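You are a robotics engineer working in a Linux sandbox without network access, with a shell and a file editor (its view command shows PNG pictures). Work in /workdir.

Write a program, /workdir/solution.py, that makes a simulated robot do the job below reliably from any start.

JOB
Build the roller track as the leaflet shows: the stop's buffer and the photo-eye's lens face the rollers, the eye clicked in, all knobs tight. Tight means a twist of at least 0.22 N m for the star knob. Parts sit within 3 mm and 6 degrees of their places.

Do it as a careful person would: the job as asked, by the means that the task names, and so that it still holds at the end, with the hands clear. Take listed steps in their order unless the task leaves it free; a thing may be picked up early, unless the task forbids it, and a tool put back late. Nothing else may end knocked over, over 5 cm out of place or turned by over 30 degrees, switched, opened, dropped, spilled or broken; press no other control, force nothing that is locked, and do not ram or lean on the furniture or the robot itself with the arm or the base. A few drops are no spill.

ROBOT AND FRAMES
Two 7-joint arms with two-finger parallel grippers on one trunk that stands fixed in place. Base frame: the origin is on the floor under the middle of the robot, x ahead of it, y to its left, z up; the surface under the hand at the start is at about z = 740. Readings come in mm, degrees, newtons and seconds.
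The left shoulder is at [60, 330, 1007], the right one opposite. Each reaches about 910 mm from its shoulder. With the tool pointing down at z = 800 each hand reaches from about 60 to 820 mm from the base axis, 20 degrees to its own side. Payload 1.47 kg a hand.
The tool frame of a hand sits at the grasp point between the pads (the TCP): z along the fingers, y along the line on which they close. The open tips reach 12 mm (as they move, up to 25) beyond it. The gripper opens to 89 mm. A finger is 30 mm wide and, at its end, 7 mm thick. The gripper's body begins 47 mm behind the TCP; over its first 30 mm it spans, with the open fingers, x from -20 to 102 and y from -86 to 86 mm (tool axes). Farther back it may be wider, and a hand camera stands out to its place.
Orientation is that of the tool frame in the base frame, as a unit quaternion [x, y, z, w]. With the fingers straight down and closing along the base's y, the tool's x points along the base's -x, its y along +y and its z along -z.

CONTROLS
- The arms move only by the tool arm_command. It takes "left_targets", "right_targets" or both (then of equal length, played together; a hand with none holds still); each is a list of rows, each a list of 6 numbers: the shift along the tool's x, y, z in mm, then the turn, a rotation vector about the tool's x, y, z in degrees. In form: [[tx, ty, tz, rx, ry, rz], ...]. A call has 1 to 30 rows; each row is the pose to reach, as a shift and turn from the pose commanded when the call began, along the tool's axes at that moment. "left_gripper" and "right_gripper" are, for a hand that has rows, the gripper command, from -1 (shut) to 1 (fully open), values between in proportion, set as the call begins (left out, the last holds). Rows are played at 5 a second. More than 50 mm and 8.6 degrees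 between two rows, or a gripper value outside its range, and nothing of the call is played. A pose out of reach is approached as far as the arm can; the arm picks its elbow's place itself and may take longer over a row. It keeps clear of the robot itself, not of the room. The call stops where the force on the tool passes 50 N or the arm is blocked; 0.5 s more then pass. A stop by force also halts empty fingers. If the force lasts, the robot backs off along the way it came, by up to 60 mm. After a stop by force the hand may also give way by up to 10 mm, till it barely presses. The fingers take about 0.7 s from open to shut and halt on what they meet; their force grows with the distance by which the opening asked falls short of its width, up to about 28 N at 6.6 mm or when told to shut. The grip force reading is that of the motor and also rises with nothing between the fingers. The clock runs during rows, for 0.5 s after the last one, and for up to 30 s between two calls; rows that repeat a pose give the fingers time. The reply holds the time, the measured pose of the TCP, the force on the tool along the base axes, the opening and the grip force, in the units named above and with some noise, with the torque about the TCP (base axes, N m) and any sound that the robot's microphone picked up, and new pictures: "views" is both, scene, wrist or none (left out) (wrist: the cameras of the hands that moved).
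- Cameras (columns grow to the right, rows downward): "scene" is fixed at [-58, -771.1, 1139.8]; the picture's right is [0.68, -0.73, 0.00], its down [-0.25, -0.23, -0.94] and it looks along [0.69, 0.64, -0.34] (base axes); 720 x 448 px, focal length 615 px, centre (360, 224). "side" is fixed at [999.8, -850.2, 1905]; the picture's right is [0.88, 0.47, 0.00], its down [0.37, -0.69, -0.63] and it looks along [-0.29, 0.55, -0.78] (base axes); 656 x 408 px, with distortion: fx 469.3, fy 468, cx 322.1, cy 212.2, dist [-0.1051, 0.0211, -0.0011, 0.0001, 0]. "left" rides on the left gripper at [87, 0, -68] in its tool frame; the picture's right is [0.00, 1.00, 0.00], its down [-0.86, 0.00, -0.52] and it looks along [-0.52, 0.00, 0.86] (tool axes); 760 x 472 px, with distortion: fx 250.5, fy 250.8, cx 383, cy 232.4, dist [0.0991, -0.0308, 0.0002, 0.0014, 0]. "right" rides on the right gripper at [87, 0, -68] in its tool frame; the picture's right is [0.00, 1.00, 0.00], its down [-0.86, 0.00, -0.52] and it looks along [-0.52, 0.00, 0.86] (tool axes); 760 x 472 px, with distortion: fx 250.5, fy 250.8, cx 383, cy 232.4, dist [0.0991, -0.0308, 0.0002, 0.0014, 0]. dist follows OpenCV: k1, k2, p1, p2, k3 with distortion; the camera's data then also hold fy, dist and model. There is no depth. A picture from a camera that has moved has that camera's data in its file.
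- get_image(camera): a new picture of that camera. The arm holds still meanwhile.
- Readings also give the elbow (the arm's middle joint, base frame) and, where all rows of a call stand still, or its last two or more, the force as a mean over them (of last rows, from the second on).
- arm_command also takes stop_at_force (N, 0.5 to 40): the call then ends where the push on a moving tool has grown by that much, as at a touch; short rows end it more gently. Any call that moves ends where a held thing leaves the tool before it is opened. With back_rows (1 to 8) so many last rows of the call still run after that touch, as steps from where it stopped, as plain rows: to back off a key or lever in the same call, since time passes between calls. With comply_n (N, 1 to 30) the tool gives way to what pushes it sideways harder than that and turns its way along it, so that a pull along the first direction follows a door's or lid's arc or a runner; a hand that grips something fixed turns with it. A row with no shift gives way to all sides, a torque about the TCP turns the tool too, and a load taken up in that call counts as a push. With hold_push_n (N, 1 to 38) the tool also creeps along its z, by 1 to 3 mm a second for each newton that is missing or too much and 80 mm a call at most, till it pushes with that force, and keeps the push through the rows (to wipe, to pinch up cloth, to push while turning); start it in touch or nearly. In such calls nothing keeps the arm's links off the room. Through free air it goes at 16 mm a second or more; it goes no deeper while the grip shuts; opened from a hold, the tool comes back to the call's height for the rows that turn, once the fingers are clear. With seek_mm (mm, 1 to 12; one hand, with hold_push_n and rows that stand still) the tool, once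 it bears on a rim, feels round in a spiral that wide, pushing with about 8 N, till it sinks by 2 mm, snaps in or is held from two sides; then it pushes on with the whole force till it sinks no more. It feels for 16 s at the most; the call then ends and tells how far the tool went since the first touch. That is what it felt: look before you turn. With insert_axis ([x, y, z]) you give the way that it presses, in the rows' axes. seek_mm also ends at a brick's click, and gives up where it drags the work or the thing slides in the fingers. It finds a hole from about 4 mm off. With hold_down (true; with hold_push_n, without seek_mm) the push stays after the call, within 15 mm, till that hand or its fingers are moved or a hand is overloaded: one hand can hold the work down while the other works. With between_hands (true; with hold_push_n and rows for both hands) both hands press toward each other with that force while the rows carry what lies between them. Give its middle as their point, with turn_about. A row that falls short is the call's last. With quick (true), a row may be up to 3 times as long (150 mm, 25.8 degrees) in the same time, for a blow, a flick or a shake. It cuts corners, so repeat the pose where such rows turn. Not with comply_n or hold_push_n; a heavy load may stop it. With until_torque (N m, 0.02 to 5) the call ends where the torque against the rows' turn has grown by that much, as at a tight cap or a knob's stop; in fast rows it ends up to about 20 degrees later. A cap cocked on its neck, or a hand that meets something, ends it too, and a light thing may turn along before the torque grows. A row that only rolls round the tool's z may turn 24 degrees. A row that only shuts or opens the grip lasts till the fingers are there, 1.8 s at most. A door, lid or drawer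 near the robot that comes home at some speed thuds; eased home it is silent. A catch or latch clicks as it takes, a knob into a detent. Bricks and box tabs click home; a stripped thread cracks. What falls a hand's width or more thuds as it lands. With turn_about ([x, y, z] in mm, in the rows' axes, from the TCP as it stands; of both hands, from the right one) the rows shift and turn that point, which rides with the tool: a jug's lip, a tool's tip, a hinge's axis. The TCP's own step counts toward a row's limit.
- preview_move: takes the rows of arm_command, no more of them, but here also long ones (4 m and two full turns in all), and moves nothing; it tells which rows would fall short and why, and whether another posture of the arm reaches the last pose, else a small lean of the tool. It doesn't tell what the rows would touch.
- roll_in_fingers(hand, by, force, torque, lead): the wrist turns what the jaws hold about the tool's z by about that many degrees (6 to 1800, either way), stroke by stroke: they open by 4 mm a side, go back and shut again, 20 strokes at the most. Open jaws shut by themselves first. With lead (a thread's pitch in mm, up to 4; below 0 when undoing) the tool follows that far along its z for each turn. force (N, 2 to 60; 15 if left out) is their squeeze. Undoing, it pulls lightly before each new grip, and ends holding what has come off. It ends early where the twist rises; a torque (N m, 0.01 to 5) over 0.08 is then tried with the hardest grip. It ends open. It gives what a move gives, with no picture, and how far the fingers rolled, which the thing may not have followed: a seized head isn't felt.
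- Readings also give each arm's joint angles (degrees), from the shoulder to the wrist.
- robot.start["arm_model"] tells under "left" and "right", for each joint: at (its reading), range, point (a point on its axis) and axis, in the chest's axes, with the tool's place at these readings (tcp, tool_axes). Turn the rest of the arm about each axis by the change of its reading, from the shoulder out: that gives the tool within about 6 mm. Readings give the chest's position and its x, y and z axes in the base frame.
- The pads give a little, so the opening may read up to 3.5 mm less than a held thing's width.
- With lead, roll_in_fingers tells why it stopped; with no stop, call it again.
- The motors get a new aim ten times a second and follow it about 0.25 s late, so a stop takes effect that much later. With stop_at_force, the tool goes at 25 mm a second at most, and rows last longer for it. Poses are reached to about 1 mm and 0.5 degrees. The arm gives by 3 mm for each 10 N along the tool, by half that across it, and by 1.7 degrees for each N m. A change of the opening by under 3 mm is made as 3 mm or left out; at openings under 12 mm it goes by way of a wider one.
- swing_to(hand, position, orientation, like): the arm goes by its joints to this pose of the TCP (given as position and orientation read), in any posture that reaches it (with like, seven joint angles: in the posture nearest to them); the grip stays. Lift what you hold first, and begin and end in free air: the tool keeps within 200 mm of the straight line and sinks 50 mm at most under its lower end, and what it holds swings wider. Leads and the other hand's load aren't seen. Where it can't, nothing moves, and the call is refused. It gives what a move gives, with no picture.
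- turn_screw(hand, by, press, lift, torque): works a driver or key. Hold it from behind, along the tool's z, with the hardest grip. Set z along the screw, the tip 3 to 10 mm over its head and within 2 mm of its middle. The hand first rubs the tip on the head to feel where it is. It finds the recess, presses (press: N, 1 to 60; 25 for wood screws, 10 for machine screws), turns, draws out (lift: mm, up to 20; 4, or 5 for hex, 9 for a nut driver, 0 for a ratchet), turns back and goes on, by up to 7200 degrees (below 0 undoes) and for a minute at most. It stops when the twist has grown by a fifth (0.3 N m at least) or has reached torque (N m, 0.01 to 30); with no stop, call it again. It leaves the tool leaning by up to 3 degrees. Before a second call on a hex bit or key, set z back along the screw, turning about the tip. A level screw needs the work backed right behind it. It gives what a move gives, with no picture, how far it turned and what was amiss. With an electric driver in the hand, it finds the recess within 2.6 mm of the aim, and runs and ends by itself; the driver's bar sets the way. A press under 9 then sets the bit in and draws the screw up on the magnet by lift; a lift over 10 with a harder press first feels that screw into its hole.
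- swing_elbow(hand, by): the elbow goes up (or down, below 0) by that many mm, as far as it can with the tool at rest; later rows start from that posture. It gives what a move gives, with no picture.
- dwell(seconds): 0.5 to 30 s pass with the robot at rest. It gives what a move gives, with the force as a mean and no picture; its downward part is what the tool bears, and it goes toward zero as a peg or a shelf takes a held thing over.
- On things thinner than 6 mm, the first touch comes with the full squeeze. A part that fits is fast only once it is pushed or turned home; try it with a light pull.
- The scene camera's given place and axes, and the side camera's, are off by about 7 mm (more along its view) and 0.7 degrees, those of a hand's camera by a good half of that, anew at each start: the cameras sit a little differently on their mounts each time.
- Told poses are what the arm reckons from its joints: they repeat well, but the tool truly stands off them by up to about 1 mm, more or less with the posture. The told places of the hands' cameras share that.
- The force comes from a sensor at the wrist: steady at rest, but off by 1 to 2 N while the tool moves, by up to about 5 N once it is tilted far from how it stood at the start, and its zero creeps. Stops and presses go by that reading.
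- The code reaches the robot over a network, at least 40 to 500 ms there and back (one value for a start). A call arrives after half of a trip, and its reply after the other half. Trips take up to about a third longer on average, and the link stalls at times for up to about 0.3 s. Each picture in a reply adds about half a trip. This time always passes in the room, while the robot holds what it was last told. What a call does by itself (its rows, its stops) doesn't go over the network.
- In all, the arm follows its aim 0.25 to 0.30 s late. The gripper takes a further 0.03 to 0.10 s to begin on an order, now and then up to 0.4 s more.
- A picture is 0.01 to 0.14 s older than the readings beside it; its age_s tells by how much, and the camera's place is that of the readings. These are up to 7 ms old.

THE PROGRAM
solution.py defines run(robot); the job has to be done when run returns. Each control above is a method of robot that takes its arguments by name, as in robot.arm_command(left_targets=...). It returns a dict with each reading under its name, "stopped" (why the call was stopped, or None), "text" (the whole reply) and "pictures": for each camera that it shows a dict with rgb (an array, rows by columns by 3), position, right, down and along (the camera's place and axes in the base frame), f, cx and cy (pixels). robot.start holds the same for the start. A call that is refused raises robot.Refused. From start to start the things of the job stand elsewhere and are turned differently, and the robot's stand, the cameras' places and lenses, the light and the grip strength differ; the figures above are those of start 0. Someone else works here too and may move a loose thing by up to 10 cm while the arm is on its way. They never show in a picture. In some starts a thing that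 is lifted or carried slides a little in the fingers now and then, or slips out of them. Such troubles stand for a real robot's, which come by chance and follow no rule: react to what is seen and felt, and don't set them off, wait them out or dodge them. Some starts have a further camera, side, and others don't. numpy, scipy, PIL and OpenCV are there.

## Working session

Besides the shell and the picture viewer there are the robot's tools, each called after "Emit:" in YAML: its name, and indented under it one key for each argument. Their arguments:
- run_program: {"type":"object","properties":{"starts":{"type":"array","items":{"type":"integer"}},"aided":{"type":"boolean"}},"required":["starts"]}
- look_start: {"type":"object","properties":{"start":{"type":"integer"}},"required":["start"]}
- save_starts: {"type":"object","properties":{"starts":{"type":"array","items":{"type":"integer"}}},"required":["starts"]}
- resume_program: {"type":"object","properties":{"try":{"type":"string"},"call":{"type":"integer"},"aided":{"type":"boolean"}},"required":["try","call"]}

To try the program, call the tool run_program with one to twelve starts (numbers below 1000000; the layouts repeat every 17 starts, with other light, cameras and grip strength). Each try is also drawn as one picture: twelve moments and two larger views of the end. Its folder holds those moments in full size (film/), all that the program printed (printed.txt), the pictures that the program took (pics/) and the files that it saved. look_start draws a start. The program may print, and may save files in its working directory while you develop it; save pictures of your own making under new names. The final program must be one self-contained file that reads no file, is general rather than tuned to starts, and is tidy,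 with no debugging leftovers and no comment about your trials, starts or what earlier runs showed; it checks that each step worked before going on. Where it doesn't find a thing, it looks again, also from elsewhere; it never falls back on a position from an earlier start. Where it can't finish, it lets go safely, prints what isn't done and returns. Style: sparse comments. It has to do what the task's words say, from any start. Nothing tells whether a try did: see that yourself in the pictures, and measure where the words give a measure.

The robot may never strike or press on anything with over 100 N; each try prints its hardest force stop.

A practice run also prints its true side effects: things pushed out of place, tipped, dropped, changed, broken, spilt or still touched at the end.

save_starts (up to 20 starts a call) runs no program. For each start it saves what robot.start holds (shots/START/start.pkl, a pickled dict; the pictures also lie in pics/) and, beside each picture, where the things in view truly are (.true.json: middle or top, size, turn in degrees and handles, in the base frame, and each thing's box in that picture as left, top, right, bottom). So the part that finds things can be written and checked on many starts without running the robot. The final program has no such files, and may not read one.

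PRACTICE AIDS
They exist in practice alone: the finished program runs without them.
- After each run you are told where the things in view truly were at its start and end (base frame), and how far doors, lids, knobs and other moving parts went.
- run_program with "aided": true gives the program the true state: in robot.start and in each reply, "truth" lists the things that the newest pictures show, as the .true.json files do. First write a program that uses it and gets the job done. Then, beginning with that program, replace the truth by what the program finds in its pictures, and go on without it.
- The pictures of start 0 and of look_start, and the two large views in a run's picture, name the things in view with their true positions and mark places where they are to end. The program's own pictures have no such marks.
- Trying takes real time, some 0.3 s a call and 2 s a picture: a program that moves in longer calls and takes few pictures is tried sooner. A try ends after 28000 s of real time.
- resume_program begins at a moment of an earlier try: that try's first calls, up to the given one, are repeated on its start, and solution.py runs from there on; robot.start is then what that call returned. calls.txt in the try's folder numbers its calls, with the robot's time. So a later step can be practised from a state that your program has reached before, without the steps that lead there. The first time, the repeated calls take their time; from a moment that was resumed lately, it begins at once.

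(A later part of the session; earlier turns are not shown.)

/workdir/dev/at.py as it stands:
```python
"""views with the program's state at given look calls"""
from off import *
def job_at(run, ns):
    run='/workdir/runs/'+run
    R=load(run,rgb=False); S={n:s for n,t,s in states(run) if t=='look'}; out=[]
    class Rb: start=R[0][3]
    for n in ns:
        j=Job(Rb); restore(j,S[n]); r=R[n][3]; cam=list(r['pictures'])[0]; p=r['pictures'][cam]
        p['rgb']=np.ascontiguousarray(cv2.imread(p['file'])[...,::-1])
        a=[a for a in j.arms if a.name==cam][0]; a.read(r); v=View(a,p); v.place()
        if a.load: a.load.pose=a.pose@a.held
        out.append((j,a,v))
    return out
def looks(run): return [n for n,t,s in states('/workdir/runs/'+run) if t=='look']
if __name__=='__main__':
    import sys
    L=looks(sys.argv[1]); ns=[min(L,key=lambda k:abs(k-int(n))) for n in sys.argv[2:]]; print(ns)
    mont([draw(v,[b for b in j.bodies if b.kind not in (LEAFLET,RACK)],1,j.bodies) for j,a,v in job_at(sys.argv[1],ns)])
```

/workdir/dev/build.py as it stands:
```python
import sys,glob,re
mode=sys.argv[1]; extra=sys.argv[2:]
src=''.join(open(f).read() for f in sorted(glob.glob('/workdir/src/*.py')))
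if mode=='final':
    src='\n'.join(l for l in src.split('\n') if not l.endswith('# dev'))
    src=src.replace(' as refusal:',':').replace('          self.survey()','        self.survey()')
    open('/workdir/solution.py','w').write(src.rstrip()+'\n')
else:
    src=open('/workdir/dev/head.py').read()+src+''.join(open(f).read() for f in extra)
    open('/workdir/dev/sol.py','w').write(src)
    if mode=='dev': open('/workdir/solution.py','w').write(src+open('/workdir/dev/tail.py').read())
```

View /workdir/v/a.png

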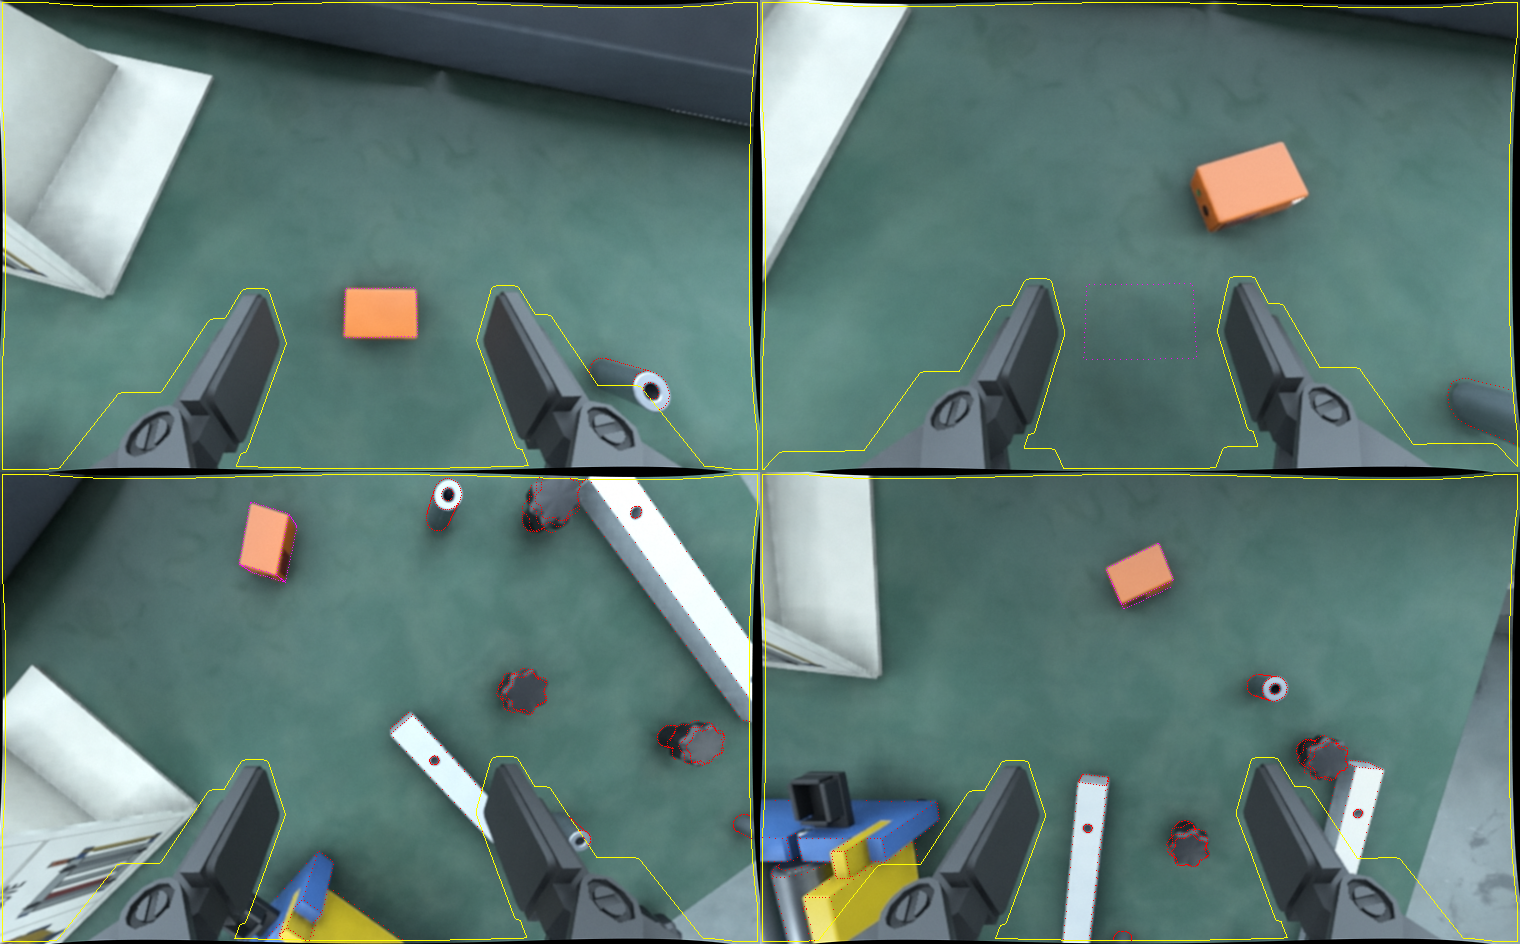

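```bash
cd /workdir; cat src/c_vision.py
```

```text
# ---------------------------------------------------------------- pictures

CAMERA_PLACE = np.array([87.0, 0.0, -68.0])
COLOURS = {
    "bench": lambda g, b, light: (np.abs(g) < 0.08) & (np.abs(b) < 0.05),
    "blue": lambda g, b, light: b > 0.28,
    "red": lambda g, b, light: (g < -0.7) & (b > -0.14),
    "yellow": lambda g, b, light: (g > -0.55) & (b < -0.5),
    "orange": lambda g, b, light: (g < -0.48) & (b < -0.1) & (light - g > 0.8),
    "wood": lambda g, b, light: (g < -0.36) & (g > -0.85) & (b < -0.05) & (b > -0.6),
    "grey": lambda g, b, light: (g > -0.42) & (b > -0.03) & (b < 0.28) & (b - 0.5 * g > 0.075),
    "pale": lambda g, b, light: (g > -0.42) & (g < -0.12) & (np.abs(b - 0.05) < 0.18) & (light > 0.12),
    "dark": lambda g, b, light: (g > -0.42) & (b > 0) & (b < 0.28) & (b - 0.5 * g > 0.11) & (light < 0.4),
}
FLOOR_COLOURS = ("grey", "pale", "dark")
USUAL_BENCH = np.array([0.31, -0.03, 4.7])


def paint(canvas, points, value):
    cv2.fillConvexPoly(canvas, cv2.convexHull(np.round(points * 4).astype(np.int32)), value, shift=2)


def grown(image, radius):
    return cv2.dilate(image, cv2.getStructuringElement(cv2.MORPH_ELLIPSE, (2 * radius + 1,) * 2))


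def sample(image, points, method=cv2.INTER_NEAREST):
    points = np.atleast_3d(points.T).T.astype(np.float32)
    return cv2.remap(image, points[..., 0], points[..., 1], method)


class View:
    """One picture of a hand camera, freed of its distortion."""

    def __init__(self, arm, picture):
        self.arm, self.tool, self.width = arm, arm.pose, arm.width
        self.told = shift(apply(arm.pose, CAMERA_PLACE))
        self.told[:3, :3] = np.c_[picture["right"], picture["down"], picture["along"]]
        f, cx, cy = picture["f"], picture["cx"], picture["cy"]
        lens = np.array([[f, 0, cx], [0, picture.get("fy", f), cy], [0, 0, 1]])
        self.lens = np.array([[1.06 * f, 0, cx], [0, 1.06 * f, cy], [0, 0, 1]])
        rows, columns = picture["rgb"].shape[:2]
        us, vs = cv2.initUndistortRectifyMap(lens, np.array(picture.get("dist", np.zeros(5))), None,
                                             self.lens, (columns, rows), cv2.CV_32F)
        self.rgb = cv2.remap(picture["rgb"], us, vs, cv2.INTER_CUBIC)
        self.inside = (us > 2) & (us < columns - 3) & (vs > 2) & (vs < rows - 3)
        self.inside[[0, 1, -2, -1]] = self.inside[:, [0, 1, -2, -1]] = False
        self.place(10)
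        self.tones, self.masks = self.against_bench(), {}
        self.glare, self.gain = self.rgb.max(2) > 248, max(np.exp(USUAL_BENCH[2] - arm.bench_tone[2]), 1)

    def place(self, margin=4):
        """Takes over the arm's camera calibration and masks out the hand."""
        self.pose = self.told @ self.arm.mount
        hand = self.silhouette(hand_shape(self.width).solids, self.tool)
        self.open = (self.inside & (grown(hand, margin) == 0)).astype(np.uint8)

    def against_bench(self):
        """Greenness, blueness and brightness of each pixel, compared with the bench top."""
        red, green, blue = cv2.split(np.log(cv2.GaussianBlur(self.rgb.astype(np.float32), (0, 0), 0.8) + 4))
        tones = np.stack([green - red, blue - green, np.maximum(np.maximum(red, green), blue)], axis=-1)
        bench = (tones[..., 0] > 0.17) & (np.abs(tones[..., 1] + 0.04) < 0.1) & (self.open > 0)
        if bench.sum() > 5000:
            self.arm.bench_tone = np.median(tones[bench], axis=0)
        return (tones - self.arm.bench_tone).astype(np.float16)

    def coloured(self, colour):
        if colour not in self.masks:
            self.masks[colour] = COLOURS[colour](*np.moveaxis(self.tones.astype(np.float32), -1, 0)).astype(np.uint8)
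        return self.masks[colour]

    def project(self, points):
        local = (points - self.pose[:3, 3]) @ self.pose[:3, :3]
        return (local / np.maximum(local[..., 2:], 1)) @ self.lens[:2].T

    def sees(self, points):
        return sample(self.open, self.project(points))[0] > 0

    def silhouette(self, solids, pose):
        canvas = np.zeros(self.inside.shape, np.uint8)
        for solid in solids:
            points = apply(pose, solid)
            points = points[(points - self.pose[:3, 3]) @ self.pose[:3, 2] > 8]
            if len(points) > 2:
                paint(canvas, self.project(points), 1)
        return canvas

    def visible_edges(self, body, others):
        eye = self.pose[:3, 3]
        own_eye = apply(inv(body.pose), eye)
        points, tangents = body.kind.shape.outline(own_eye)
        shown = self.sees(apply(body.pose, points))
        shown[shown] = ~body.kind.shape.hides(points[shown], own_eye, -0.3)
        points, tangents = apply(body.pose, points[shown]), tangents[shown] @ body.pose[:3, :3].T
        across = np.cross(unit(points - eye), tangents)
        shown = norm(across) > 0.35
        for other in others:
            if other is not body and shown.any():
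                back = inv(other.pose)
                shown[shown] = ~other.kind.shape.hides(apply(back, points[shown]), apply(back, eye), 1.2)
        return points[shown], tangents[shown], unit(across[shown])

    def is_screened(self, body, others):
        return 2 * len(self.visible_edges(body, others)[0]) < len(self.visible_edges(body, [])[0])

    def match(self, body, others, reach):
        """Model edge points, their pixel gradients, and the offset and strength of the nearest image edge."""
        points, tangents, across = self.visible_edges(body, others)
        if not len(points):
            return points, across, np.zeros(0), np.zeros(0)
        pixels = self.project(points)
        along = unit(self.project(points + 0.1 * tangents) - pixels)
        normal = along[:, ::-1] * [-1, 1]
        gradient = across * dot(self.project(points + 0.1 * across) - pixels, normal)[:, None] * 10
        steps = np.arange(-reach - 1.5, reach + 1.6, 0.5)
        line = pixels[:, None] + steps[:, None] * normal[:, None]
        profile = sum(sample(self.rgb, line + k * along[:, None], cv2.INTER_LINEAR).astype(np.float32)
                      for k in (-1, 0, 1)) / 3
        edge = self.gain * norm(profile[:, 2:] - profile[:, :-2])
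        peak = (edge[:, 1:-1] >= edge[:, 2:]) & (edge[:, 1:-1] >= edge[:, :-2])
        merit = np.sqrt(edge[:, 1:-1]) * peak * np.exp(-0.5 * (steps[2:-2] / (0.6 * reach)) ** 2)
        if reach > 4:
            own = sample(self.coloured(body.kind.colour), line).astype(np.float32)
            merit *= 0.4 + np.abs(cv2.Sobel(cv2.blur(own, (5, 1)), -1, 1, 0, ksize=1))[:, 2:-2] * 2.5
        best = merit.argmax(1)
        before, top, after = (edge[np.arange(len(best)), best + k] for k in range(3))
        offset = steps[2:-2][best] + 0.25 * (before - after) / np.minimum(before - 2 * top + after, -1e-3)
        return points, gradient, np.clip(offset, -reach, reach), np.clip((top - 4) / 8, 0, 1) * (merit.max(1) > 0)


def motion_columns(points, gradient, centre, axes):
    return np.c_[gradient @ axes, np.radians(np.cross(points - centre, gradient)) @ axes]


def robust_step(jacobian, offset, weight, sigma, so_far, reach):
    step = np.zeros(len(sigma))
    for _ in range(6):
        w = 0.5 * weight / (1 + ((offset - jacobian @ step) / (0.25 * reach)) ** 2)
        step = np.linalg.solve(jacobian.T @ (jacobian * w[:, None]) + np.diag(1 / sigma ** 2),
                               jacobian.T @ (w * offset) - so_far / sigma ** 2)
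    return step


def fit(body, views, others, sigma, reaches=(6, 4, 2.5, 2), axes=np.eye(3), riders=()):
    """Moves the body and its riders onto the image edges; gives the share of their edge points found there."""
    so_far, score = np.zeros(6), 0.0
    for reach in reaches:
        matches = [view.match(part, others, reach) for view, part in product(views, (body, *riders))]
        points, gradient, offset, weight = map(np.concatenate, zip(*matches))
        if len(points) < 12:
            return 0.0
        centre = body.middle()
        jacobian = motion_columns(points, gradient, centre, axes)
        trust = min(1.0, 40 * len(views) / len(points))
        step = robust_step(jacobian, offset, trust * weight, np.array(sigma, float), so_far, reach)
        so_far += step
        for part in (body, *riders):
            part.pose = shift(axes @ step[:3]) @ about(centre, turn(axes @ step[3:])) @ part.pose
        score = np.sum(weight * np.exp(-0.5 * (offset - jacobian @ step) ** 2)) / max(len(points), 30)
    return score


def levelled(pose):
    return shift(pose[:2, 3], BENCH) @ turn(Z * bearing(pose[:, 0]))


def uncalibrate(views):
    for view in views:
        view.arm.mount = np.eye(4)
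        view.place(10)


def calibrate(frame, views):
    """Finds the frame and the true mounting of the cameras together."""
    uncalibrate(views)
    arms = list(dict.fromkeys(view.arm for view in views))
    frame.pose = levelled(frame.pose)
    first = 6 + 6 * len(arms)
    sigma = np.r_[20, 20, 0.05, 0.005, 0.005, 5, np.tile([8, 8, 8, 0.7, 0.7, 0.7], len(arms)), [0.4] * 3 * len(views)]
    total = np.zeros(len(sigma))
    for reach in (14, 10, 7, 4, 2.5, 2):
        rows = []
        for i, view in enumerate(views):
            points, gradient, offset, weight = view.match(frame, [], reach)
            jacobian, column = np.zeros((len(points), len(sigma))), 6 + 6 * arms.index(view.arm)
            jacobian[:, :6] = motion_columns(points, gradient, frame.pose[:3, 3], np.eye(3))
            jacobian[:, column:column + 6] = -motion_columns(points, gradient, view.pose[:3, 3], view.pose[:3, :3])
            jacobian[:, first + 3 * i:first + 3 * i + 3] = -gradient
            rows.append((jacobian, offset, weight))
        jacobian, offset, weight = map(np.concatenate, zip(*rows))
        step = robust_step(jacobian, offset, weight, sigma, total, reach)
        total += step
        frame.pose = shift(step[:3]) @ about(frame.pose[:3, 3], turn(step[3:6])) @ frame.pose
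        for arm, change in zip(arms, step[6:first].reshape(-1, 6)):
            arm.mount = arm.mount @ shift(change[:3]) @ turn(change[3:])
        for view, slack in zip(views, total[first:].reshape(-1, 3)):
            view.pose = shift(slack) @ view.told @ view.arm.mount
    log("calibrated", total[6:first], np.std(total[first:].reshape(-1, 3), 0))  # dev
    for view in views:
        view.place()
    return np.mean(weight * np.exp(-0.5 * (offset - jacobian @ step) ** 2))


# ---------------------------------------------------------------- finding things

WORK_AREA = (np.array([210.0, -720.0]), np.array([1110.0, 720.0]))
CELL = 3.0


def plan_view(views, masks, area, height):
    """From +1 where the views show the mask at that height to -1 where they show something else."""
    xs, ys = np.meshgrid(*[np.arange(low, high, CELL) for low, high in zip(*area)])
    points = np.stack([xs, ys, np.full(xs.shape, height)], axis=-1)
    total, weights = np.zeros(xs.shape), np.full(xs.shape, 0.02)
    for view, mask in zip(views, masks):
        ray = unit(points - view.pose[:3, 3])
        value = sample(mask, view.project(points), cv2.INTER_LINEAR)
        weight = ray[..., 2] ** 2 * (ray @ view.pose[:3, 2] > 0.2)
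        total += weight * value
        weights += weight * np.abs(value)
    return (total / weights).astype(np.float32)


def stencil(kind, pose, height):
    """+1 spread over the part's section at that height and -1 over a band around it."""
    half = int(norm(apply(pose, kind.cloud)[:, :2]).max() / CELL) + 5
    inside = np.zeros((2 * half + 1,) * 2, np.uint8)
    for solid in kind.shape.solids:
        points = apply(pose, solid)
        if points[:, 2].min() < height < points[:, 2].max():
            paint(inside, points[:, :2] / CELL + half, 1)
    band = grown(inside, 3) - grown(inside, 1)
    return (inside / max(inside.sum(), 1) - band / max(band.sum(), 1)).astype(np.float32)


def hunches(kind, rest, views, masks, area):
    """Placings of the resting part at which the colours suggest it."""
    points = apply(rest, kind.cloud)
    low = points[:, 2].min()
    levels = [low + share * (kind.height or np.ptp(points[:, 2])) for share in (0.25, 0.88)]
    plans = [plan_view(views, masks, area, level) for level in levels]
    step = np.clip(400 / np.ptp(points[:, :2], axis=0).max(), 2, 15)
    yaws = [0] if is_upright(kind, rest) else np.arange(*(kind.yaws if rest[2, 2] > 0.8 else (0, 360)), step)
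    best, best_yaw = np.full(plans[0].shape, -1.0, np.float32), np.zeros(plans[0].shape)
    for yaw in yaws:
        response = sum(cv2.filter2D(plan, -1, stencil(kind, turn(Z * yaw) @ rest, level),
                                    borderType=cv2.BORDER_CONSTANT) for plan, level in zip(plans, levels)) / 4
        best_yaw[response > best] = yaw
        best = np.maximum(best, response)
    rows, columns = np.nonzero((best == grown(best, 5)) & (best > 0.16))
    return [(best[r, c], shift(area[0] + CELL * np.array([c, r]), 0) @ turn(Z * best_yaw[r, c]))
            for r, c in sorted(zip(rows, columns), key=lambda cell: -best[cell])[:20]]


def nearest_views(views, point, count=4):
    seeing = [view for view in views if view.sees(point + 12 * np.array([X, Y, -X, -Y])).sum() > 1]
    return sorted(seeing, key=lambda view: norm(view.pose[:3, 3] - point))[:count]


def around(point, radius):
    return point[:2] - radius, point[:2] + radius


def frame_hunches(views, area=WORK_AREA):
    places = hunches(FRAME, FRAME.rests[0], views, colour_masks(FRAME, views), area)
    return [place @ guess @ FRAME.rests[0] for _, place in places[:1] for guess in FRAME.guesses]


def resting_slack(kind=None):
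    return [8, 8, 3, 1.5, 1.5, 8] if kind in (STEEL, RUBBER) else [8, 8, 0.2, 0.1, 0.1, 10]


def colour_masks(kind, views, known=(), bench=None):
    """+1 for the part's colour, -1 for others, and 0 in glare, on the hand, on known things and off the bench."""
    masks = []
    for view in views:
        free = view.open * (1 if bench is None else view.silhouette([bench], np.eye(4)))
        for body in known:
            if body.kind is not RACK:
                free[view.silhouette(body.kind.shape.solids, body.pose) > 0] = 0
        masks.append(np.where(view.coloured(kind.colour), 1, view.glare - 1.0).astype(np.float32) * free)
    return masks


def coverage(body, views, masks):
    """The share of the body's silhouettes that has its colour, less what spills over."""
    covered = area = 0.0
    for view, mask in zip(views, masks):
        inside = view.silhouette(body.kind.shape.solids, body.pose) * view.open
        covered += np.sum(mask * inside) - np.sum(mask[grown(inside, 7) > grown(inside, 1)] > 0)
        area += inside.sum()
    return covered / max(area, 1)


def best_covers(body, views, masks):
    """The placings round about a body at which it best covers its colour."""
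    kind, middle = body.kind, body.middle()
    yaws = [0] if kind.length.any() or is_upright(kind, body.pose) else range(0, 360, 30)
    bodies = [Body(kind, shift(x, y, 0) @ about(middle, turn(Z * yaw)) @ body.pose)
              for x, y, yaw in product((0, -6, 6), (0, -6, 6), yaws)]
    return sorted(bodies, key=lambda other: -coverage(other, views, masks))[:1 + len(yaws) // 2]


def find(kind, views, known, bench, wanted, area=WORK_AREA, rests=None, slack=None, thorough=False):
    """The most likely bodies of a kind among what the known ones leave unexplained."""
    masks, candidates = colour_masks(kind, views, known, bench if kind.colour in FLOOR_COLOURS else None), []
    large, slack = kind not in PARTS, slack or resting_slack(kind)
    for rest in rests or kind.rests:
        places = [(hunch, place) for hunch, place in hunches(kind, rest, views, masks, area)
                  if not any(overlap(Body(kind, place @ rest), other) for other in known)]
        for hunch, place in places[:wanted + 3]:
            near = views if large else nearest_views(views, apply(place @ rest, kind.middle))
            if near:
                bodies = [Body(kind, place @ guess @ rest) for guess in kind.guesses]
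                near_masks = [masks[views.index(view)] for view in near]
                if thorough:
                    bodies += best_covers(bodies[0], near, near_masks)
                scores = [fit(body, near, known, slack, (20, 12, 6, 3)) if large else refit(body, near, known, slack)
                          for body in bodies]
                body, score = bodies[np.argmax(scores)], max(scores)
                if thorough:
                    hunch = coverage(body, near, near_masks)
                log("   ?", kind.name, body.middle(), "up", body.pose[2, 2], "hunch", hunch, "fit", score)  # dev
                if score > np.clip(0.85 - hunch, 0.42, 0.78):
                    candidates.append((score + 0.5 * hunch, body))
    found = []
    for _, body in sorted(candidates, key=lambda c: -c[0]):
        if len(found) < wanted and not any(overlap(body, other) for other in known + found):
            found.append(body)
    return found


def refit(body, views, others, sigma, axes=np.eye(3), reaches=(10, 6, 4, 2.5, 2), slides=(0, -9, 9)):
    """As fit, but from several beginnings; a round part keeps its spin."""
    kind, start, middle, trials = body.kind, body.pose, body.middle(), []
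    for phase, slide in product(kind.phases, slides if kind.length.any() else (0,)):
        body.pose = start @ turn(Z * phase) @ shift(slide * kind.length)
        trials.append((fit(body, views, others, sigma, reaches, axes), body.pose))
    score, body.pose = max(trials, key=lambda trial: trial[0])
    if kind.axis is not None:
        tilt = tilt_between(start[:3, :3] @ kind.axis, body.pose[:3, :3] @ kind.axis)
        body.pose = shift(body.middle() - middle) @ about(middle, turn(tilt)) @ start
    body.pose = raised(body.pose, max(BENCH - apply(body.pose, kind.cloud)[:, 2].min(), 0))
    return score


def fit_in_hand(body, view, pad):
    """Finds a held part: it may sit firm, have sunk, or have slewed about the pads as well."""
    kind, nominal, closing = body.kind, body.pose, view.tool[:3, 1]
    level = unit(np.cross(closing, Z))
    axes, spin = np.c_[level, closing, np.cross(level, closing)], 12 if kind is KNOB else 0.5
    tries = [(0, 0, 0, (1, 0.5, 1.2, 0.4, 1.5, spin), 0)]
    tries += [(0, drop, 0, (0.9, 0.5, 4, 0.4, 1.5, spin), 0.04) for drop in (3, 8, 14)]
    tries += [(along, drop, angle, (4, 0.5, 4, 0.5, 6, spin), 0.1) for along, drop, angle in
              product((0, -8, 8) if kind.length.any() else (0,), (0, 6, 12), (0, -9, 9, -20, 20, -32, 32))]
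    best, expected = (-np.inf, 0, nominal), len(view.visible_edges(body, [])[0])
    for along, drop, angle, slack, handicap in tries:
        if best[0] > 0.86 - handicap:
            break
        body.pose = start = shift(axes @ [along, 0, -drop]) @ about(pad, turn(closing * angle)) @ nominal
        score = refit(body, [view], [], slack, axes, (8, 4, 2.5, 2), (0,))
        moved = np.r_[(body.middle() - apply(start, kind.middle)) @ axes, rotvec_of(body.pose @ inv(start)) @ axes]
        shown = min(len(view.visible_edges(body, [])[0]) / max(expected, 1), 1)
        merit = score - 0.4 * (1 - shown) - handicap - abs(angle) / 400 - 0.015 * np.sum((moved / slack) ** 2)
        best = max(best, (merit, score, body.pose), key=lambda trial: trial[0])
        log("   ? hand", (along, drop, angle), score, merit, moved)  # dev
    body.pose = best[2]
    return best[1]


def bench_outline(views):
    plan = plan_view(views, [(view.coloured("bench") * 2.0 - 1).astype(np.float32) * view.open for view in views],
                     WORK_AREA, BENCH)
    rows, columns = np.nonzero(cv2.erode((plan > 0.5).astype(np.uint8), np.ones((7, 7))))
    corners = cv2.convexHull(np.float32(WORK_AREA[0] + CELL * np.c_[columns, rows]))[:, 0]
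    corners = np.c_[corners, np.full(len(corners), BENCH)]
    return np.linspace(corners, np.roll(corners, 1, 0), 60).reshape(-1, 3)


def overlap(a, b):
    local = apply(inv(b.pose), a.middle())
    return any(np.all((local > solid.min(0) - 4) & (local < solid.max(0) + 4)) for solid in b.kind.shape.solids)


def orient(body, views, others):
    """Flips the model so that its dark marks lie where they are seen; tells if that is sure."""
    options = []
    for flip in body.kind.flips:
        pose, support = body.pose @ flip, 0.0
        for (spot, plain, normal, size, dark), view in product(body.kind.marks, views):
            patch = np.array(list(product((-1, 0, 1), repeat=3))) * size
            points = apply(pose, np.vstack([spot + patch, plain + patch]))
            camera = view.pose[:3, 3]
            facing = unit(camera - points[13]) @ pose[:3, :3] @ normal
            sharp = facing * min(max(size), 4) ** 0.5 * 250 / norm(camera - points[13])
            if sharp > 0.55 and view.sees(points).all() and not any(
                    b.kind.shape.hides(apply(inv(b.pose), points), apply(inv(b.pose), camera), 1).any()
                    for b in others if b is not body):
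                green = sample(view.rgb, view.project(points), cv2.INTER_LINEAR)[0, :, 1] + 4.0
                contrast = np.log(green[27:].mean() / green[:27].mean()) / dark
                support += min(sharp, 1.5) * (np.clip(contrast, -0.5, 1) - 0.35)
        options.append((support, pose))
    options.sort(key=lambda option: -option[0])
    log("  support", body.kind.name, np.array([o[0] for o in options]), rotvec_of(inv(body.pose) @ options[0][1]).round())  # dev
    lead = options[0][0] - options[1][0]
    if lead > 0:
        body.pose = options[0][1]
    return lead > 0.4 and (options[0][0] > 0.3 or len(options) == 2)
```

```bash
cd /workdir; grep -n -i -E 'orient|support|marks' runs/026_start2012/log.txt | cut -c1-200 | head -30; python3 dev/at.py 026_start2012 139 142 146 162
```

```text
65:[33 78]   support end stop [ 0.   -3.45] [-0. -0.  0.]
66:[33 78]   support photo-eye [ 0.    0.   -0.37 -0.5 ] [  0.  -0. 180.]
352:[137 329]   support photo-eye [ 0.    0.   -0.18 -0.6 ] [ -0.   0. 180.]
355:[139 336]   support photo-eye [0. 0. 0. 0.] [0. 0. 0.]
362:[146 350]   support photo-eye [ 0.45  0.    0.   -0.83] [ -0.   0. 180.]
368:[151 362]   support photo-eye [ 0.55  0.    0.   -0.82] [-0. -0.  0.]
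376:[162 389]   support photo-eye [ 0.9   0.    0.   -1.18] [-0. -0. -0.]
387:[169 402]   support photo-eye [ 0.98  0.    0.   -1.27] [ 0. -0. -0.]
393:[176 420]   support photo-eye [0. 0. 0. 0.] [-0.  0.  0.]
400:[184 439]   support photo-eye [0. 0. 0. 0.] [-0.  0. -0.]
404:[186 442]   support photo-eye [0. 0. 0. 0.] [0. 0. 0.]
411:[191 450]   support photo-eye [0. 0. 0. 0.] [-0.  0. -0.]
418:[196 458]   support photo-eye [0. 0. 0. 0.] [ 0.  0. -0.]
425:[201 465]   support photo-eye [0. 0. 0. 0.] [ 0.  0. -0.]
432:[206 473]   support photo-eye [0. 0. 0. 0.] [0. 0. 0.]
[139, 142, 146, 162]
```

```bash
cd /workdir && python3 dev/build.py final && python3 dev/chk.py; wc solution.py; head -30 solution.py; grep -n -i -E 'log\(|open\(|pickle|snapshot|mischief|resume' solution.py; rm -rf src_027; cp -r src src_027; cp solution.py final_027.py
```

```text
1876 lines; longest 125
leftovers: []
unused defs ['__init__', 'run']
unused globals []
unused attrs set()
unused imports []
undefined []
['# Along the track x runs toward the stop and y toward the photo-eye; z is up from the bench.', '# Where on the pads a part is taken: offset across the finger, depth from its tip, and cost.', "# Most of the frame's edges also fit when it is taken end for end, or one slot along."]
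[]
 1875 11058 90755 solution.py
"""Builds the roller track with two arms, guided by the hand cameras and the wrist forces.

Lengths are in mm, angles in degrees, and poses are 4 x 4 matrices in the base frame.
"""
from collections import namedtuple
from contextlib import suppress
from functools import lru_cache
from itertools import product

import cv2
import numpy as np
from scipy.spatial.distance import cdist
from scipy.spatial.transform import Rotation

BENCH = 740.0
X, Y, Z = np.eye(3)
DOWN = np.diag([-1.0, 1.0, -1.0, 1.0])


class Setback(Exception):
    """A step did not work and may be tried again."""


# ---------------------------------------------------------------- poses

def shift(*offset):
    pose = np.eye(4)
    pose[:3, 3] = np.hstack(offset)
    return pose

496:        red, green, blue = cv2.split(np.log(cv2.GaussianBlur(self.rgb.astype(np.float32), (0, 0), 0.8) + 4))
833:                contrast = np.log(green[27:].mean() / green[:27].mean()) / dark
```

Emit:
run_program:
  starts: [2015,2016,2017,2018,2019,2020,2021,2022,2023]

```text
start 2015: the program ran to its end; ended at 1280 s after 525 calls; force stops 0; side effects: none; picture: runs/027_start2015/film.png
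truly, at the start (base frame, mm): track frame middle [524.0, 120.0, 802.0], turned -89.0 degrees; steel roller middle [471.0, 473.0, 770.0], turned 1.0 degrees; rubber roller middle [668.0, 516.0, 759.0], turned 160.0 degrees; steel roller middle [351.0, 472.0, 770.0], turned 1.0 degrees; steel roller middle [531.0, 474.0, 770.0], turned 1.0 degrees; steel roller middle [411.0, 473.0, 770.0], turned 1.0 degrees; end stop middle [330.0, 198.0, 773.0], turned 15.0 degrees; guide rail middle [453.0, -127.0, 749.0], turned 8.0 degrees; spacer middle [383.0, -271.0, 756.0], turned -165.0 degrees; spacer middle [547.0, -403.0, 756.0], turned -113.0 degrees; guide rail middle [462.0, -210.0, 749.0], turned -9.0 degrees; spacer middle [732.0, -406.0, 756.0], turned -148.0 degrees; spacer middle [327.0, -322.0, 756.0], turned 19.0 degrees; photo-eye middle [576.0, -285.0, 750.0], turned -8.0 degrees; star knob middle [404.0, -332.0, 755.0], turned -158.0 degrees; star knob middle [472.0, -316.0, 755.0], turned 101.0 degrees
truly, at the end (base frame, mm): track frame middle [524.0, 120.0, 802.0], turned -89.0 degrees; steel roller middle [501.0, 80.0, 793.0], turned -89.0 degrees; rubber roller middle [498.0, 199.0, 793.0], turned 91.0 degrees; steel roller middle [498.0, 259.0, 793.0], turned -89.0 degrees; steel roller middle [502.0, 19.0, 793.0], turned -89.0 degrees; steel roller middle [500.0, 139.0, 793.0], turned -89.0 degrees; end stop middle [503.0, -30.0, 799.0], turned -89.0 degrees; guide rail middle [411.0, 138.0, 843.0], turned 91.0 degrees; spacer middle [592.0, 51.0, 818.0], turned -134.0 degrees; spacer middle [409.0, 228.0, 818.0], turned -98.0 degrees; guide rail middle [589.0, 142.0, 843.0], turned -89.0 degrees; spacer middle [589.0, 231.0, 818.0], turned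 -102.0 degrees; spacer middle [412.0, 47.0, 818.0], turned 110.0 degrees; photo-eye middle [630.0, 4.0, 813.0], turned -89.0 degrees; star knob middle [591.0, 51.0, 867.0], turned -151.0 degrees; star knob middle [408.0, 228.0, 867.0], turned 140.0 degrees

start 2016: the program ran to its end; ended at 1123 s after 571 calls; force stops 0; side effects: none; picture: runs/027_start2016/film.png
truly, at the start (base frame, mm): track frame middle [547.0, -73.0, 802.0], turned -95.0 degrees; steel roller middle [417.0, 227.0, 759.0], turned -3.0 degrees; rubber roller middle [727.0, 280.0, 770.0], turned -8.0 degrees; steel roller middle [489.0, 314.0, 770.0], turned -8.0 degrees; steel roller middle [667.0, 288.0, 770.0], turned -8.0 degrees; steel roller middle [548.0, 306.0, 770.0], turned -8.0 degrees; end stop middle [379.0, -50.0, 773.0], turned 0.0 degrees; guide rail middle [499.0, -284.0, 749.0], turned 1.0 degrees; spacer middle [339.0, -129.0, 756.0], turned 111.0 degrees; spacer middle [472.0, -571.0, 756.0], turned 128.0 degrees; guide rail middle [513.0, -346.0, 749.0], turned 3.0 degrees; spacer middle [775.0, -387.0, 756.0], turned 91.0 degrees; spacer middle [401.0, -590.0, 756.0], turned -135.0 degrees; photo-eye middle [492.0, -465.0, 750.0], turned -66.0 degrees; star knob middle [628.0, -560.0, 755.0], turned -110.0 degrees; star knob middle [605.0, -450.0, 755.0], turned 108.0 degrees
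truly, at the end (base frame, mm): track frame middle [547.0, -73.0, 802.0], turned -95.0 degrees; steel roller middle [537.0, 69.0, 793.0], turned -95.0 degrees; rubber roller middle [530.0, 8.0, 793.0], turned -95.0 degrees; steel roller middle [525.0, -52.0, 793.0], turned -95.0 degrees; steel roller middle [514.0, -170.0, 793.0], turned -95.0 degrees; steel roller middle [519.0, -111.0, 793.0], turned -95.0 degrees; end stop middle [510.0, -219.0, 799.0], turned -95.0 degrees; guide rail middle [436.0, -43.0, 843.0], turned 85.0 degrees; spacer middle [624.0, 31.0, 818.0], turned 150.0 degrees; spacer middle [607.0, -150.0, 818.0], turned 168.0 degrees; guide rail middle [615.0, -60.0, 843.0], turned 85.0 degrees; spacer middle [444.0, 47.0, 818.0], turned 101.0 degrees; spacer middle [428.0, -133.0, 818.0], turned -110.0 degrees; photo-eye middle [640.0, -200.0, 813.0], turned -95.0 degrees; star knob middle [444.0, 47.0, 867.0], turned -81.0 degrees; star knob middle [623.0, 30.0, 867.0], turned 137.0 degrees

start 2017: the program ran to its end; ended at 1312 s after 564 calls; force stops 0; side effects: none; picture: runs/027_start2017/film.png
truly, at the start (base frame, mm): track frame middle [609.0, 79.0, 802.0], turned -91.0 degrees; steel roller middle [555.0, 385.0, 770.0], turned 4.0 degrees; rubber roller middle [806.0, 440.0, 759.0], turned 165.0 degrees; steel roller middle [436.0, 377.0, 770.0], turned 4.0 degrees; steel roller middle [615.0, 389.0, 770.0], turned 4.0 degrees; steel roller middle [496.0, 381.0, 770.0], turned 4.0 degrees; end stop middle [453.0, 120.0, 773.0], turned 179.0 degrees; guide rail middle [534.0, -166.0, 749.0], turned 176.0 degrees; spacer middle [634.0, -412.0, 756.0], turned -161.0 degrees; spacer middle [456.0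, -371.0, 756.0], turned -98.0 degrees; guide rail middle [570.0, -249.0, 749.0], turned 0.0 degrees; spacer middle [843.0, -233.0, 756.0], turned 141.0 degrees; spacer middle [411.0, -300.0, 756.0], turned -102.0 degrees; photo-eye middle [720.0, -145.0, 750.0], turned 86.0 degrees; star knob middle [731.0, -427.0, 755.0], turned -1.0 degrees; star knob middle [572.0, -325.0, 755.0], turned 80.0 degrees
truly, at the end (base frame, mm): track frame middle [609.0, 79.0, 802.0], turned -91.0 degrees; steel roller middle [585.0, 39.0, 793.0], turned -91.0 degrees; rubber roller middle [587.0, 159.0, 793.0], turned -91.0 degrees; steel roller middle [589.0, 219.0, 793.0], turned -91.0 degrees; steel roller middle [584.0, -21.0, 793.0], turned -91.0 degrees; steel roller middle [587.0, 99.0, 793.0], turned -91.0 degrees; end stop middle [583.0, -70.0, 799.0], turned -91.0 degrees; guide rail middle [676.0, 97.0, 843.0], turned 89.0 degrees; spacer middle [495.0, 11.0, 818.0], turned -73.0 degrees; spacer middle [675.0, 7.0, 818.0], turned -9.0 degrees; guide rail middle [497.0, 102.0, 843.0], turned 89.0 degrees; spacer middle [678.0, 187.0, 818.0], turned -146.0 degrees; spacer middle [499.0, 191.0, 818.0], turned -102.0 degrees; photo-eye middle [711.0, -42.0, 813.0], turned -91.0 degrees; star knob middle [678.0, 187.0, 867.0], turned 33.0 degrees; star knob middle [498.0, 191.0, 867.0], turned 100.0 degrees
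Step 9 of 17: the fingers missed the spacer.

start 2018: the program ran to its end; ended at 1287 s after 581 calls; force stops 0; side effects: none; picture: runs/027_start2018/film.png
truly, at the start (base frame, mm): track frame middle [538.0, 120.0, 802.0], turned -85.0 degrees; steel roller middle [599.0, 436.0, 770.0], turned 5.0 degrees; rubber roller middle [795.0, 512.0, 759.0], turned 173.0 degrees; steel roller middle [479.0, 425.0, 770.0], turned 5.0 degrees; steel roller middle [658.0, 442.0, 770.0], turned 5.0 degrees; steel roller middle [539.0, 431.0, 770.0], turned 5.0 degrees; end stop middle [350.0, 83.0, 773.0], turned 4.0 degrees; guide rail middle [466.0, -109.0, 749.0], turned 5.0 degrees; spacer middle [352.0, -49.0, 756.0], turned 113.0 degrees; spacer middle [300.0, -184.0, 756.0], turned -37.0 degrees; guide rail middle [474.0, -188.0, 749.0], turned -3.0 degrees; spacer middle [298.0, -21.0, 756.0], turned -133.0 degrees; spacer middle [655.0, -111.0, 756.0], turned -123.0 degrees; photo-eye middle [554.0, -429.0, 750.0], turned -12.0 degrees; star knob middle [368.0, -406.0, 755.0], turned 73.0 degrees; star knob middle [444.0, -343.0, 755.0], turned 46.0 degrees
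truly, at the end (base frame, mm): track frame middle [538.0, 120.0, 802.0], turned -85.0 degrees; steel roller middle [513.0, 138.0, 793.0], turned -86.0 degrees; rubber roller middle [509.0, 198.0, 793.0], turned 95.0 degrees; steel roller middle [523.0, 19.0, 793.0], turned -85.0 degrees; steel roller middle [504.0, 258.0, 793.0], turned -85.0 degrees; steel roller middle [519.0, 78.0, 793.0], turned -85.0 degrees; end stop middle [527.0, -31.0, 799.0], turned -85.0 degrees; guide rail middle [424.0, 132.0, 843.0], turned 94.0 degrees; spacer middle [431.0, 40.0, 818.0], turned 118.0 degrees; spacer middle [596.0, 236.0, 818.0], turned 52.0 degrees; guide rail middle [602.0, 145.0, 843.0], turned -86.0 degrees; spacer middle [610.0, 55.0, 818.0], turned -99.0 degrees; spacer middle [417.0, 220.0, 818.0], turned -73.0 degrees; photo-eye middle [652.0, 11.0, 813.0], turned -85.0 degrees; star knob middle [431.0, 41.0, 867.0], turned 103.0 degrees; star knob middle [416.0, 221.0, 867.0], turned 85.0 degrees
Step 8 of 17: the spacer was not where it had been.

start 2019: the program ran to its end; ended at 1148 s after 567 calls; force stops 0; side effects: none; picture: runs/027_start2019/film.png
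truly, at the start (base frame, mm): track frame middle [640.0, 131.0, 802.0], turned -91.0 degrees; steel roller middle [561.0, 455.0, 770.0], turned -4.0 degrees; rubber roller middle [761.0, 381.0, 762.0], turned 76.0 degrees; steel roller middle [441.0, 463.0, 770.0], turned -4.0 degrees; steel roller middle [621.0, 451.0, 770.0], turned -4.0 degrees; steel roller middle [809.0, 488.0, 759.0], turned 150.0 degrees; end stop middle [427.0, 142.0, 773.0], turned 3.0 degrees; guide rail middle [631.0, -86.0, 749.0], turned 3.0 degrees; spacer middle [678.0, -249.0, 756.0], turned -76.0 degrees; spacer middle [608.0, -385.0, 756.0], turned -96.0 degrees; guide rail middle [570.0, -174.0, 749.0], turned -15.0 degrees; spacer middle [405.0, -228.0, 756.0], turned 124.0 degrees; spacer middle [780.0, -190.0, 756.0], turned -61.0 degrees; photo-eye middle [686.0, -440.0, 750.0], turned 46.0 degrees; star knob middle [430.0, -49.0, 755.0], turned 74.0 degrees; star knob middle [735.0, -261.0, 755.0], turned 166.0 degrees
truly, at the end (base frame, mm): track frame middle [640.0, 131.0, 802.0], turned -91.0 degrees; steel roller middle [620.0, 271.0, 793.0], turned -91.0 degrees; rubber roller middle [617.0, 212.0, 793.0], turned 89.0 degrees; steel roller middle [615.0, 32.0, 793.0], turned -91.0 degrees; steel roller middle [617.0, 152.0, 793.0], turned -91.0 degrees; steel roller middle [617.0, 91.0, 793.0], turned 89.0 degrees; end stop middle [614.0, -17.0, 799.0], turned -91.0 degrees; guide rail middle [527.0, 154.0, 843.0], turned 89.0 degrees; spacer middle [529.0, 243.0, 818.0], turned -77.0 degrees; spacer middle [525.0, 64.0, 818.0], turned -127.0 degrees; guide rail middle [706.0, 150.0, 843.0], turned -91.0 degrees; spacer middle [709.0, 240.0, 818.0], turned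 -162.0 degrees; spacer middle [706.0, 60.0, 818.0], turned -77.0 degrees; photo-eye middle [742.0, 12.0, 813.0], turned -91.0 degrees; star knob middle [708.0, 240.0, 867.0], turned 98.0 degrees; star knob middle [705.0, 60.0, 867.0], turned 171.0 degrees

start 2020: the program ran to its end; ended at 2687 s after 750 calls; force stops 0; side effects: none; picture: runs/027_start2020/film.png
truly, at the start (base frame, mm): track frame middle [664.0, 112.0, 802.0], turned -85.0 degrees; steel roller middle [650.0, 471.0, 770.0], turned 22.0 degrees; rubber roller middle [761.0, 516.0, 770.0], turned 22.0 degrees; steel roller middle [538.0, 425.0, 770.0], turned 22.0 degrees; steel roller middle [705.0, 493.0, 770.0], turned 22.0 degrees; steel roller middle [594.0, 448.0, 770.0], turned 22.0 degrees; end stop middle [469.0, 96.0, 773.0], turned 2.0 degrees; guide rail middle [689.0, -123.0, 749.0], turned 5.0 degrees; spacer middle [473.0, -77.0, 756.0], turned 69.0 degrees; spacer middle [469.0, -380.0, 756.0], turned -30.0 degrees; guide rail middle [660.0, -198.0, 749.0], turned -2.0 degrees; spacer middle [607.0, -245.0, 756.0], turned -174.0 degrees; spacer middle [899.0, -346.0, 756.0], turned 18.0 degrees; photo-eye middle [905.0, -188.0, 750.0], turned 147.0 degrees; star knob middle [457.0, -239.0, 755.0], turned -172.0 degrees; star knob middle [602.0, -378.0, 755.0], turned -15.0 degrees
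truly, at the end (base frame, mm): track frame middle [664.0, 112.0, 802.0], turned -85.0 degrees; steel roller middle [639.0, 130.0, 793.0], turned 95.0 degrees; rubber roller middle [632.0, 189.0, 793.0], turned 95.0 degrees; steel roller middle [650.0, 10.0, 793.0], turned 95.0 degrees; steel roller middle [628.0, 249.0, 793.0], turned 95.0 degrees; steel roller middle [644.0, 70.0, 793.0], turned 95.0 degrees; end stop middle [655.0, -39.0, 799.0], turned -85.0 degrees; guide rail middle [674.0, 52.0, 825.0], turned 49.0 degrees; spacer middle [720.0, 228.0, 818.0], turned 119.0 degrees; spacer middle [558.0, 31.0, 818.0], turned -25.0 degrees; guide rail middle [729.0, 137.0, 843.0], turned -84.0 degrees; spacer middle [541.0, 211.0, 818.0], turned -140.0 degrees; spacer middle [737.0, 48.0, 818.0], turned 23.0 degrees; photo-eye middle [779.0, 4.0, 813.0], turned -85.0 degrees; star knob middle [457.0, -239.0, 755.0], turned -172.0 degrees; star knob middle [602.0, -378.0, 755.0], turned -15.0 degrees
Step 13 of 17: the guide rail slipped out.
Step 13 of 17: the guide rail was not where it had been.
Step 13 of 17: no guide rail was found.
Step 13 of 17: no guide rail was found.
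Step 13 of 17: no guide rail was found.
Step 13 of 17: no guide rail was found.
Step 13 of 17: no guide rail was found.
Step 13 of 17: no guide rail was found.
Step 13 of 17: no guide rail was found.
Step 13 of 17: no guide rail was found.
Stopped, as no guide rail was found. Not done: guide rail, star knob, star knob, star knob, star knob

start 2021: the program ran to its end; ended at 1214 s after 590 calls; force stops 0; side effects: none; picture: runs/027_start2021/film.png
truly, at the start (base frame, mm): track frame middle [615.0, 120.0, 802.0], turned -82.0 degrees; steel roller middle [651.0, 436.0, 770.0], turned 0.0 degrees; rubber roller middle [860.0, 420.0, 762.0], turned -74.0 degrees; steel roller middle [531.0, 435.0, 770.0], turned 0.0 degrees; steel roller middle [711.0, 436.0, 770.0], turned 0.0 degrees; steel roller middle [591.0, 435.0, 770.0], turned 0.0 degrees; end stop middle [412.0, 150.0, 773.0], turned 6.0 degrees; guide rail middle [592.0, -150.0, 749.0], turned -1.0 degrees; spacer middle [772.0, -173.0, 756.0], turned 170.0 degrees; spacer middle [594.0, -92.0, 756.0], turned -97.0 degrees; guide rail middle [564.0, -196.0, 749.0], turned 1.0 degrees; spacer middle [769.0, -281.0, 756.0], turned 115.0 degrees; spacer middle [514.0, -309.0, 756.0], turned 168.0 degrees; photo-eye middle [738.0, -334.0, 750.0], turned -102.0 degrees; star knob middle [638.0, -413.0, 755.0], turned -116.0 degrees; star knob middle [598.0, -288.0, 755.0], turned 52.0 degrees
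truly, at the end (base frame, mm): track frame middle [615.0, 120.0, 802.0], turned -82.0 degrees; steel roller middle [589.0, 136.0, 793.0], turned -82.0 degrees; rubber roller middle [581.0, 195.0, 793.0], turned -82.0 degrees; steel roller middle [606.0, 18.0, 793.0], turned -82.0 degrees; steel roller middle [572.0, 255.0, 793.0], turned -82.0 degrees; steel roller middle [597.0, 77.0, 793.0], turned -82.0 degrees; end stop middle [612.0, -31.0, 799.0], turned -82.0 degrees; guide rail middle [678.0, 148.0, 843.0], turned -82.0 degrees; spacer middle [691.0, 60.0, 818.0], turned 178.0 degrees; spacer middle [666.0, 238.0, 818.0], turned -14.0 degrees; guide rail middle [501.0, 123.0, 843.0], turned 98.0 degrees; spacer middle [487.0, 213.0, 818.0], turned 138.0 degrees; spacer middle [513.0, 35.0, 818.0], turned 160.0 degrees; photo-eye middle [735.0, 17.0, 813.0], turned -82.0 degrees; star knob middle [665.0, 238.0, 867.0], turned -44.0 degrees; star knob middle [690.0, 60.0, 867.0], turned 69.0 degrees
Step 17 of 17: the star knob slipped out.

start 2022: the program ran to its end; ended at 1359 s after 580 calls; force stops 0; side effects: none; picture: runs/027_start2022/film.png
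truly, at the start (base frame, mm): track frame middle [517.0, 21.0, 802.0], turned -92.0 degrees; steel roller middle [667.0, 369.0, 759.0], turned 8.0 degrees; rubber roller middle [570.0, 350.0, 770.0], turned -6.0 degrees; steel roller middle [285.0, 433.0, 759.0], turned -4.0 degrees; steel roller middle [510.0, 355.0, 770.0], turned -6.0 degrees; steel roller middle [390.0, 367.0, 770.0], turned -6.0 degrees; end stop middle [327.0, 81.0, 773.0], turned -170.0 degrees; guide rail middle [470.0, -227.0, 749.0], turned 10.0 degrees; spacer middle [342.0, -94.0, 756.0], turned 59.0 degrees; spacer middle [395.0, -355.0, 756.0], turned -169.0 degrees; guide rail middle [719.0, -345.0, 749.0], turned 177.0 degrees; spacer middle [333.0, -335.0, 756.0], turned -65.0 degrees; spacer middle [354.0, -453.0, 756.0], turned 72.0 degrees; photo-eye middle [689.0, -470.0, 750.0], turned 143.0 degrees; star knob middle [573.0, -551.0, 755.0], turned 73.0 degrees; star knob middle [431.0, -467.0, 755.0], turned 32.0 degrees
truly, at the end (base frame, mm): track frame middle [517.0, 21.0, 802.0], turned -92.0 degrees; steel roller middle [492.0, -18.0, 793.0], turned 88.0 degrees; rubber roller middle [495.0, 101.0, 793.0], turned -92.0 degrees; steel roller middle [495.0, 42.0, 793.0], turned -92.0 degrees; steel roller middle [499.0, 161.0, 793.0], turned -92.0 degrees; steel roller middle [490.0, -78.0, 793.0], turned -92.0 degrees; end stop middle [487.0, -127.0, 799.0], turned -92.0 degrees; guide rail middle [405.0, 46.0, 843.0], turned 88.0 degrees; spacer middle [588.0, 129.0, 818.0], turned 71.0 degrees; spacer middle [581.0, -52.0, 818.0], turned 160.0 degrees; guide rail middle [584.0, 39.0, 843.0], turned -92.0 degrees; spacer middle [401.0, -44.0, 818.0], turned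 8.0 degrees; spacer middle [407.0, 136.0, 818.0], turned 145.0 degrees; photo-eye middle [616.0, -101.0, 813.0], turned -92.0 degrees; star knob middle [580.0, -52.0, 867.0], turned 107.0 degrees; star knob middle [408.0, 135.0, 867.0], turned 81.0 degrees
Step 13 of 17: the guide rail was not where it had been.

start 2023: the program ran to its end; ended at 1403 s after 667 calls; force stops 0; side effects: none; picture: runs/027_start2023/film.png
truly, at the start (base frame, mm): track frame middle [562.0, 77.0, 802.0], turned -91.0 degrees; steel roller middle [599.0, 388.0, 770.0], turned 8.0 degrees; rubber roller middle [799.0, 453.0, 759.0], turned -150.0 degrees; steel roller middle [480.0, 372.0, 770.0], turned 8.0 degrees; steel roller middle [658.0, 396.0, 770.0], turned 8.0 degrees; steel roller middle [539.0, 380.0, 770.0], turned 8.0 degrees; end stop middle [340.0, -146.0, 773.0], turned 178.0 degrees; guide rail middle [570.0, -495.0, 749.0], turned -3.0 degrees; spacer middle [508.0, -150.0, 756.0], turned -97.0 degrees; spacer middle [396.0, -112.0, 756.0], turned -71.0 degrees; guide rail middle [617.0, -232.0, 749.0], turned 180.0 degrees; spacer middle [589.0, -436.0, 756.0], turned 98.0 degrees; spacer middle [655.0, -326.0, 756.0], turned 77.0 degrees; photo-eye middle [689.0, -164.0, 750.0], turned -47.0 degrees; star knob middle [561.0, -134.0, 755.0], turned 72.0 degrees; star knob middle [597.0, -304.0, 755.0], turned 97.0 degrees
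truly, at the end (base frame, mm): track frame middle [562.0, 77.0, 802.0], turned -91.0 degrees; steel roller middle [539.0, 37.0, 793.0], turned 89.0 degrees; rubber roller middle [539.0, 157.0, 793.0], turned -90.0 degrees; steel roller middle [541.0, 217.0, 793.0], turned 89.0 degrees; steel roller middle [538.0, -22.0, 793.0], turned 89.0 degrees; steel roller middle [539.0, 98.0, 793.0], turned -91.0 degrees; end stop middle [536.0, -72.0, 799.0], turned -91.0 degrees; guide rail middle [449.0, 99.0, 843.0], turned 90.0 degrees; spacer middle [448.0, 8.0, 818.0], turned 45.0 degrees; spacer middle [630.0, 187.0, 818.0], turned -43.0 degrees; guide rail middle [628.0, 97.0, 843.0], turned -91.0 degrees; spacer middle [450.0, 189.0, 818.0], turned 112.0 degrees; spacer middle [628.0, 6.0, 818.0], turned 76.0 degrees; photo-eye middle [665.0, -42.0, 813.0], turned -91.0 degrees; star knob middle [630.0, 186.0, 867.0], turned 105.0 degrees; star knob middle [628.0, 6.0, 867.0], turned 98.0 degrees
Step 3 of 17: the steel roller slipped out.
Step 11 of 17: the spacer slipped out.
Step 13 of 17: the guide rail slipped out.
Step 13 of 17: the guide rail slipped out.
Step 17 of 17: the star knob slipped out.
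```

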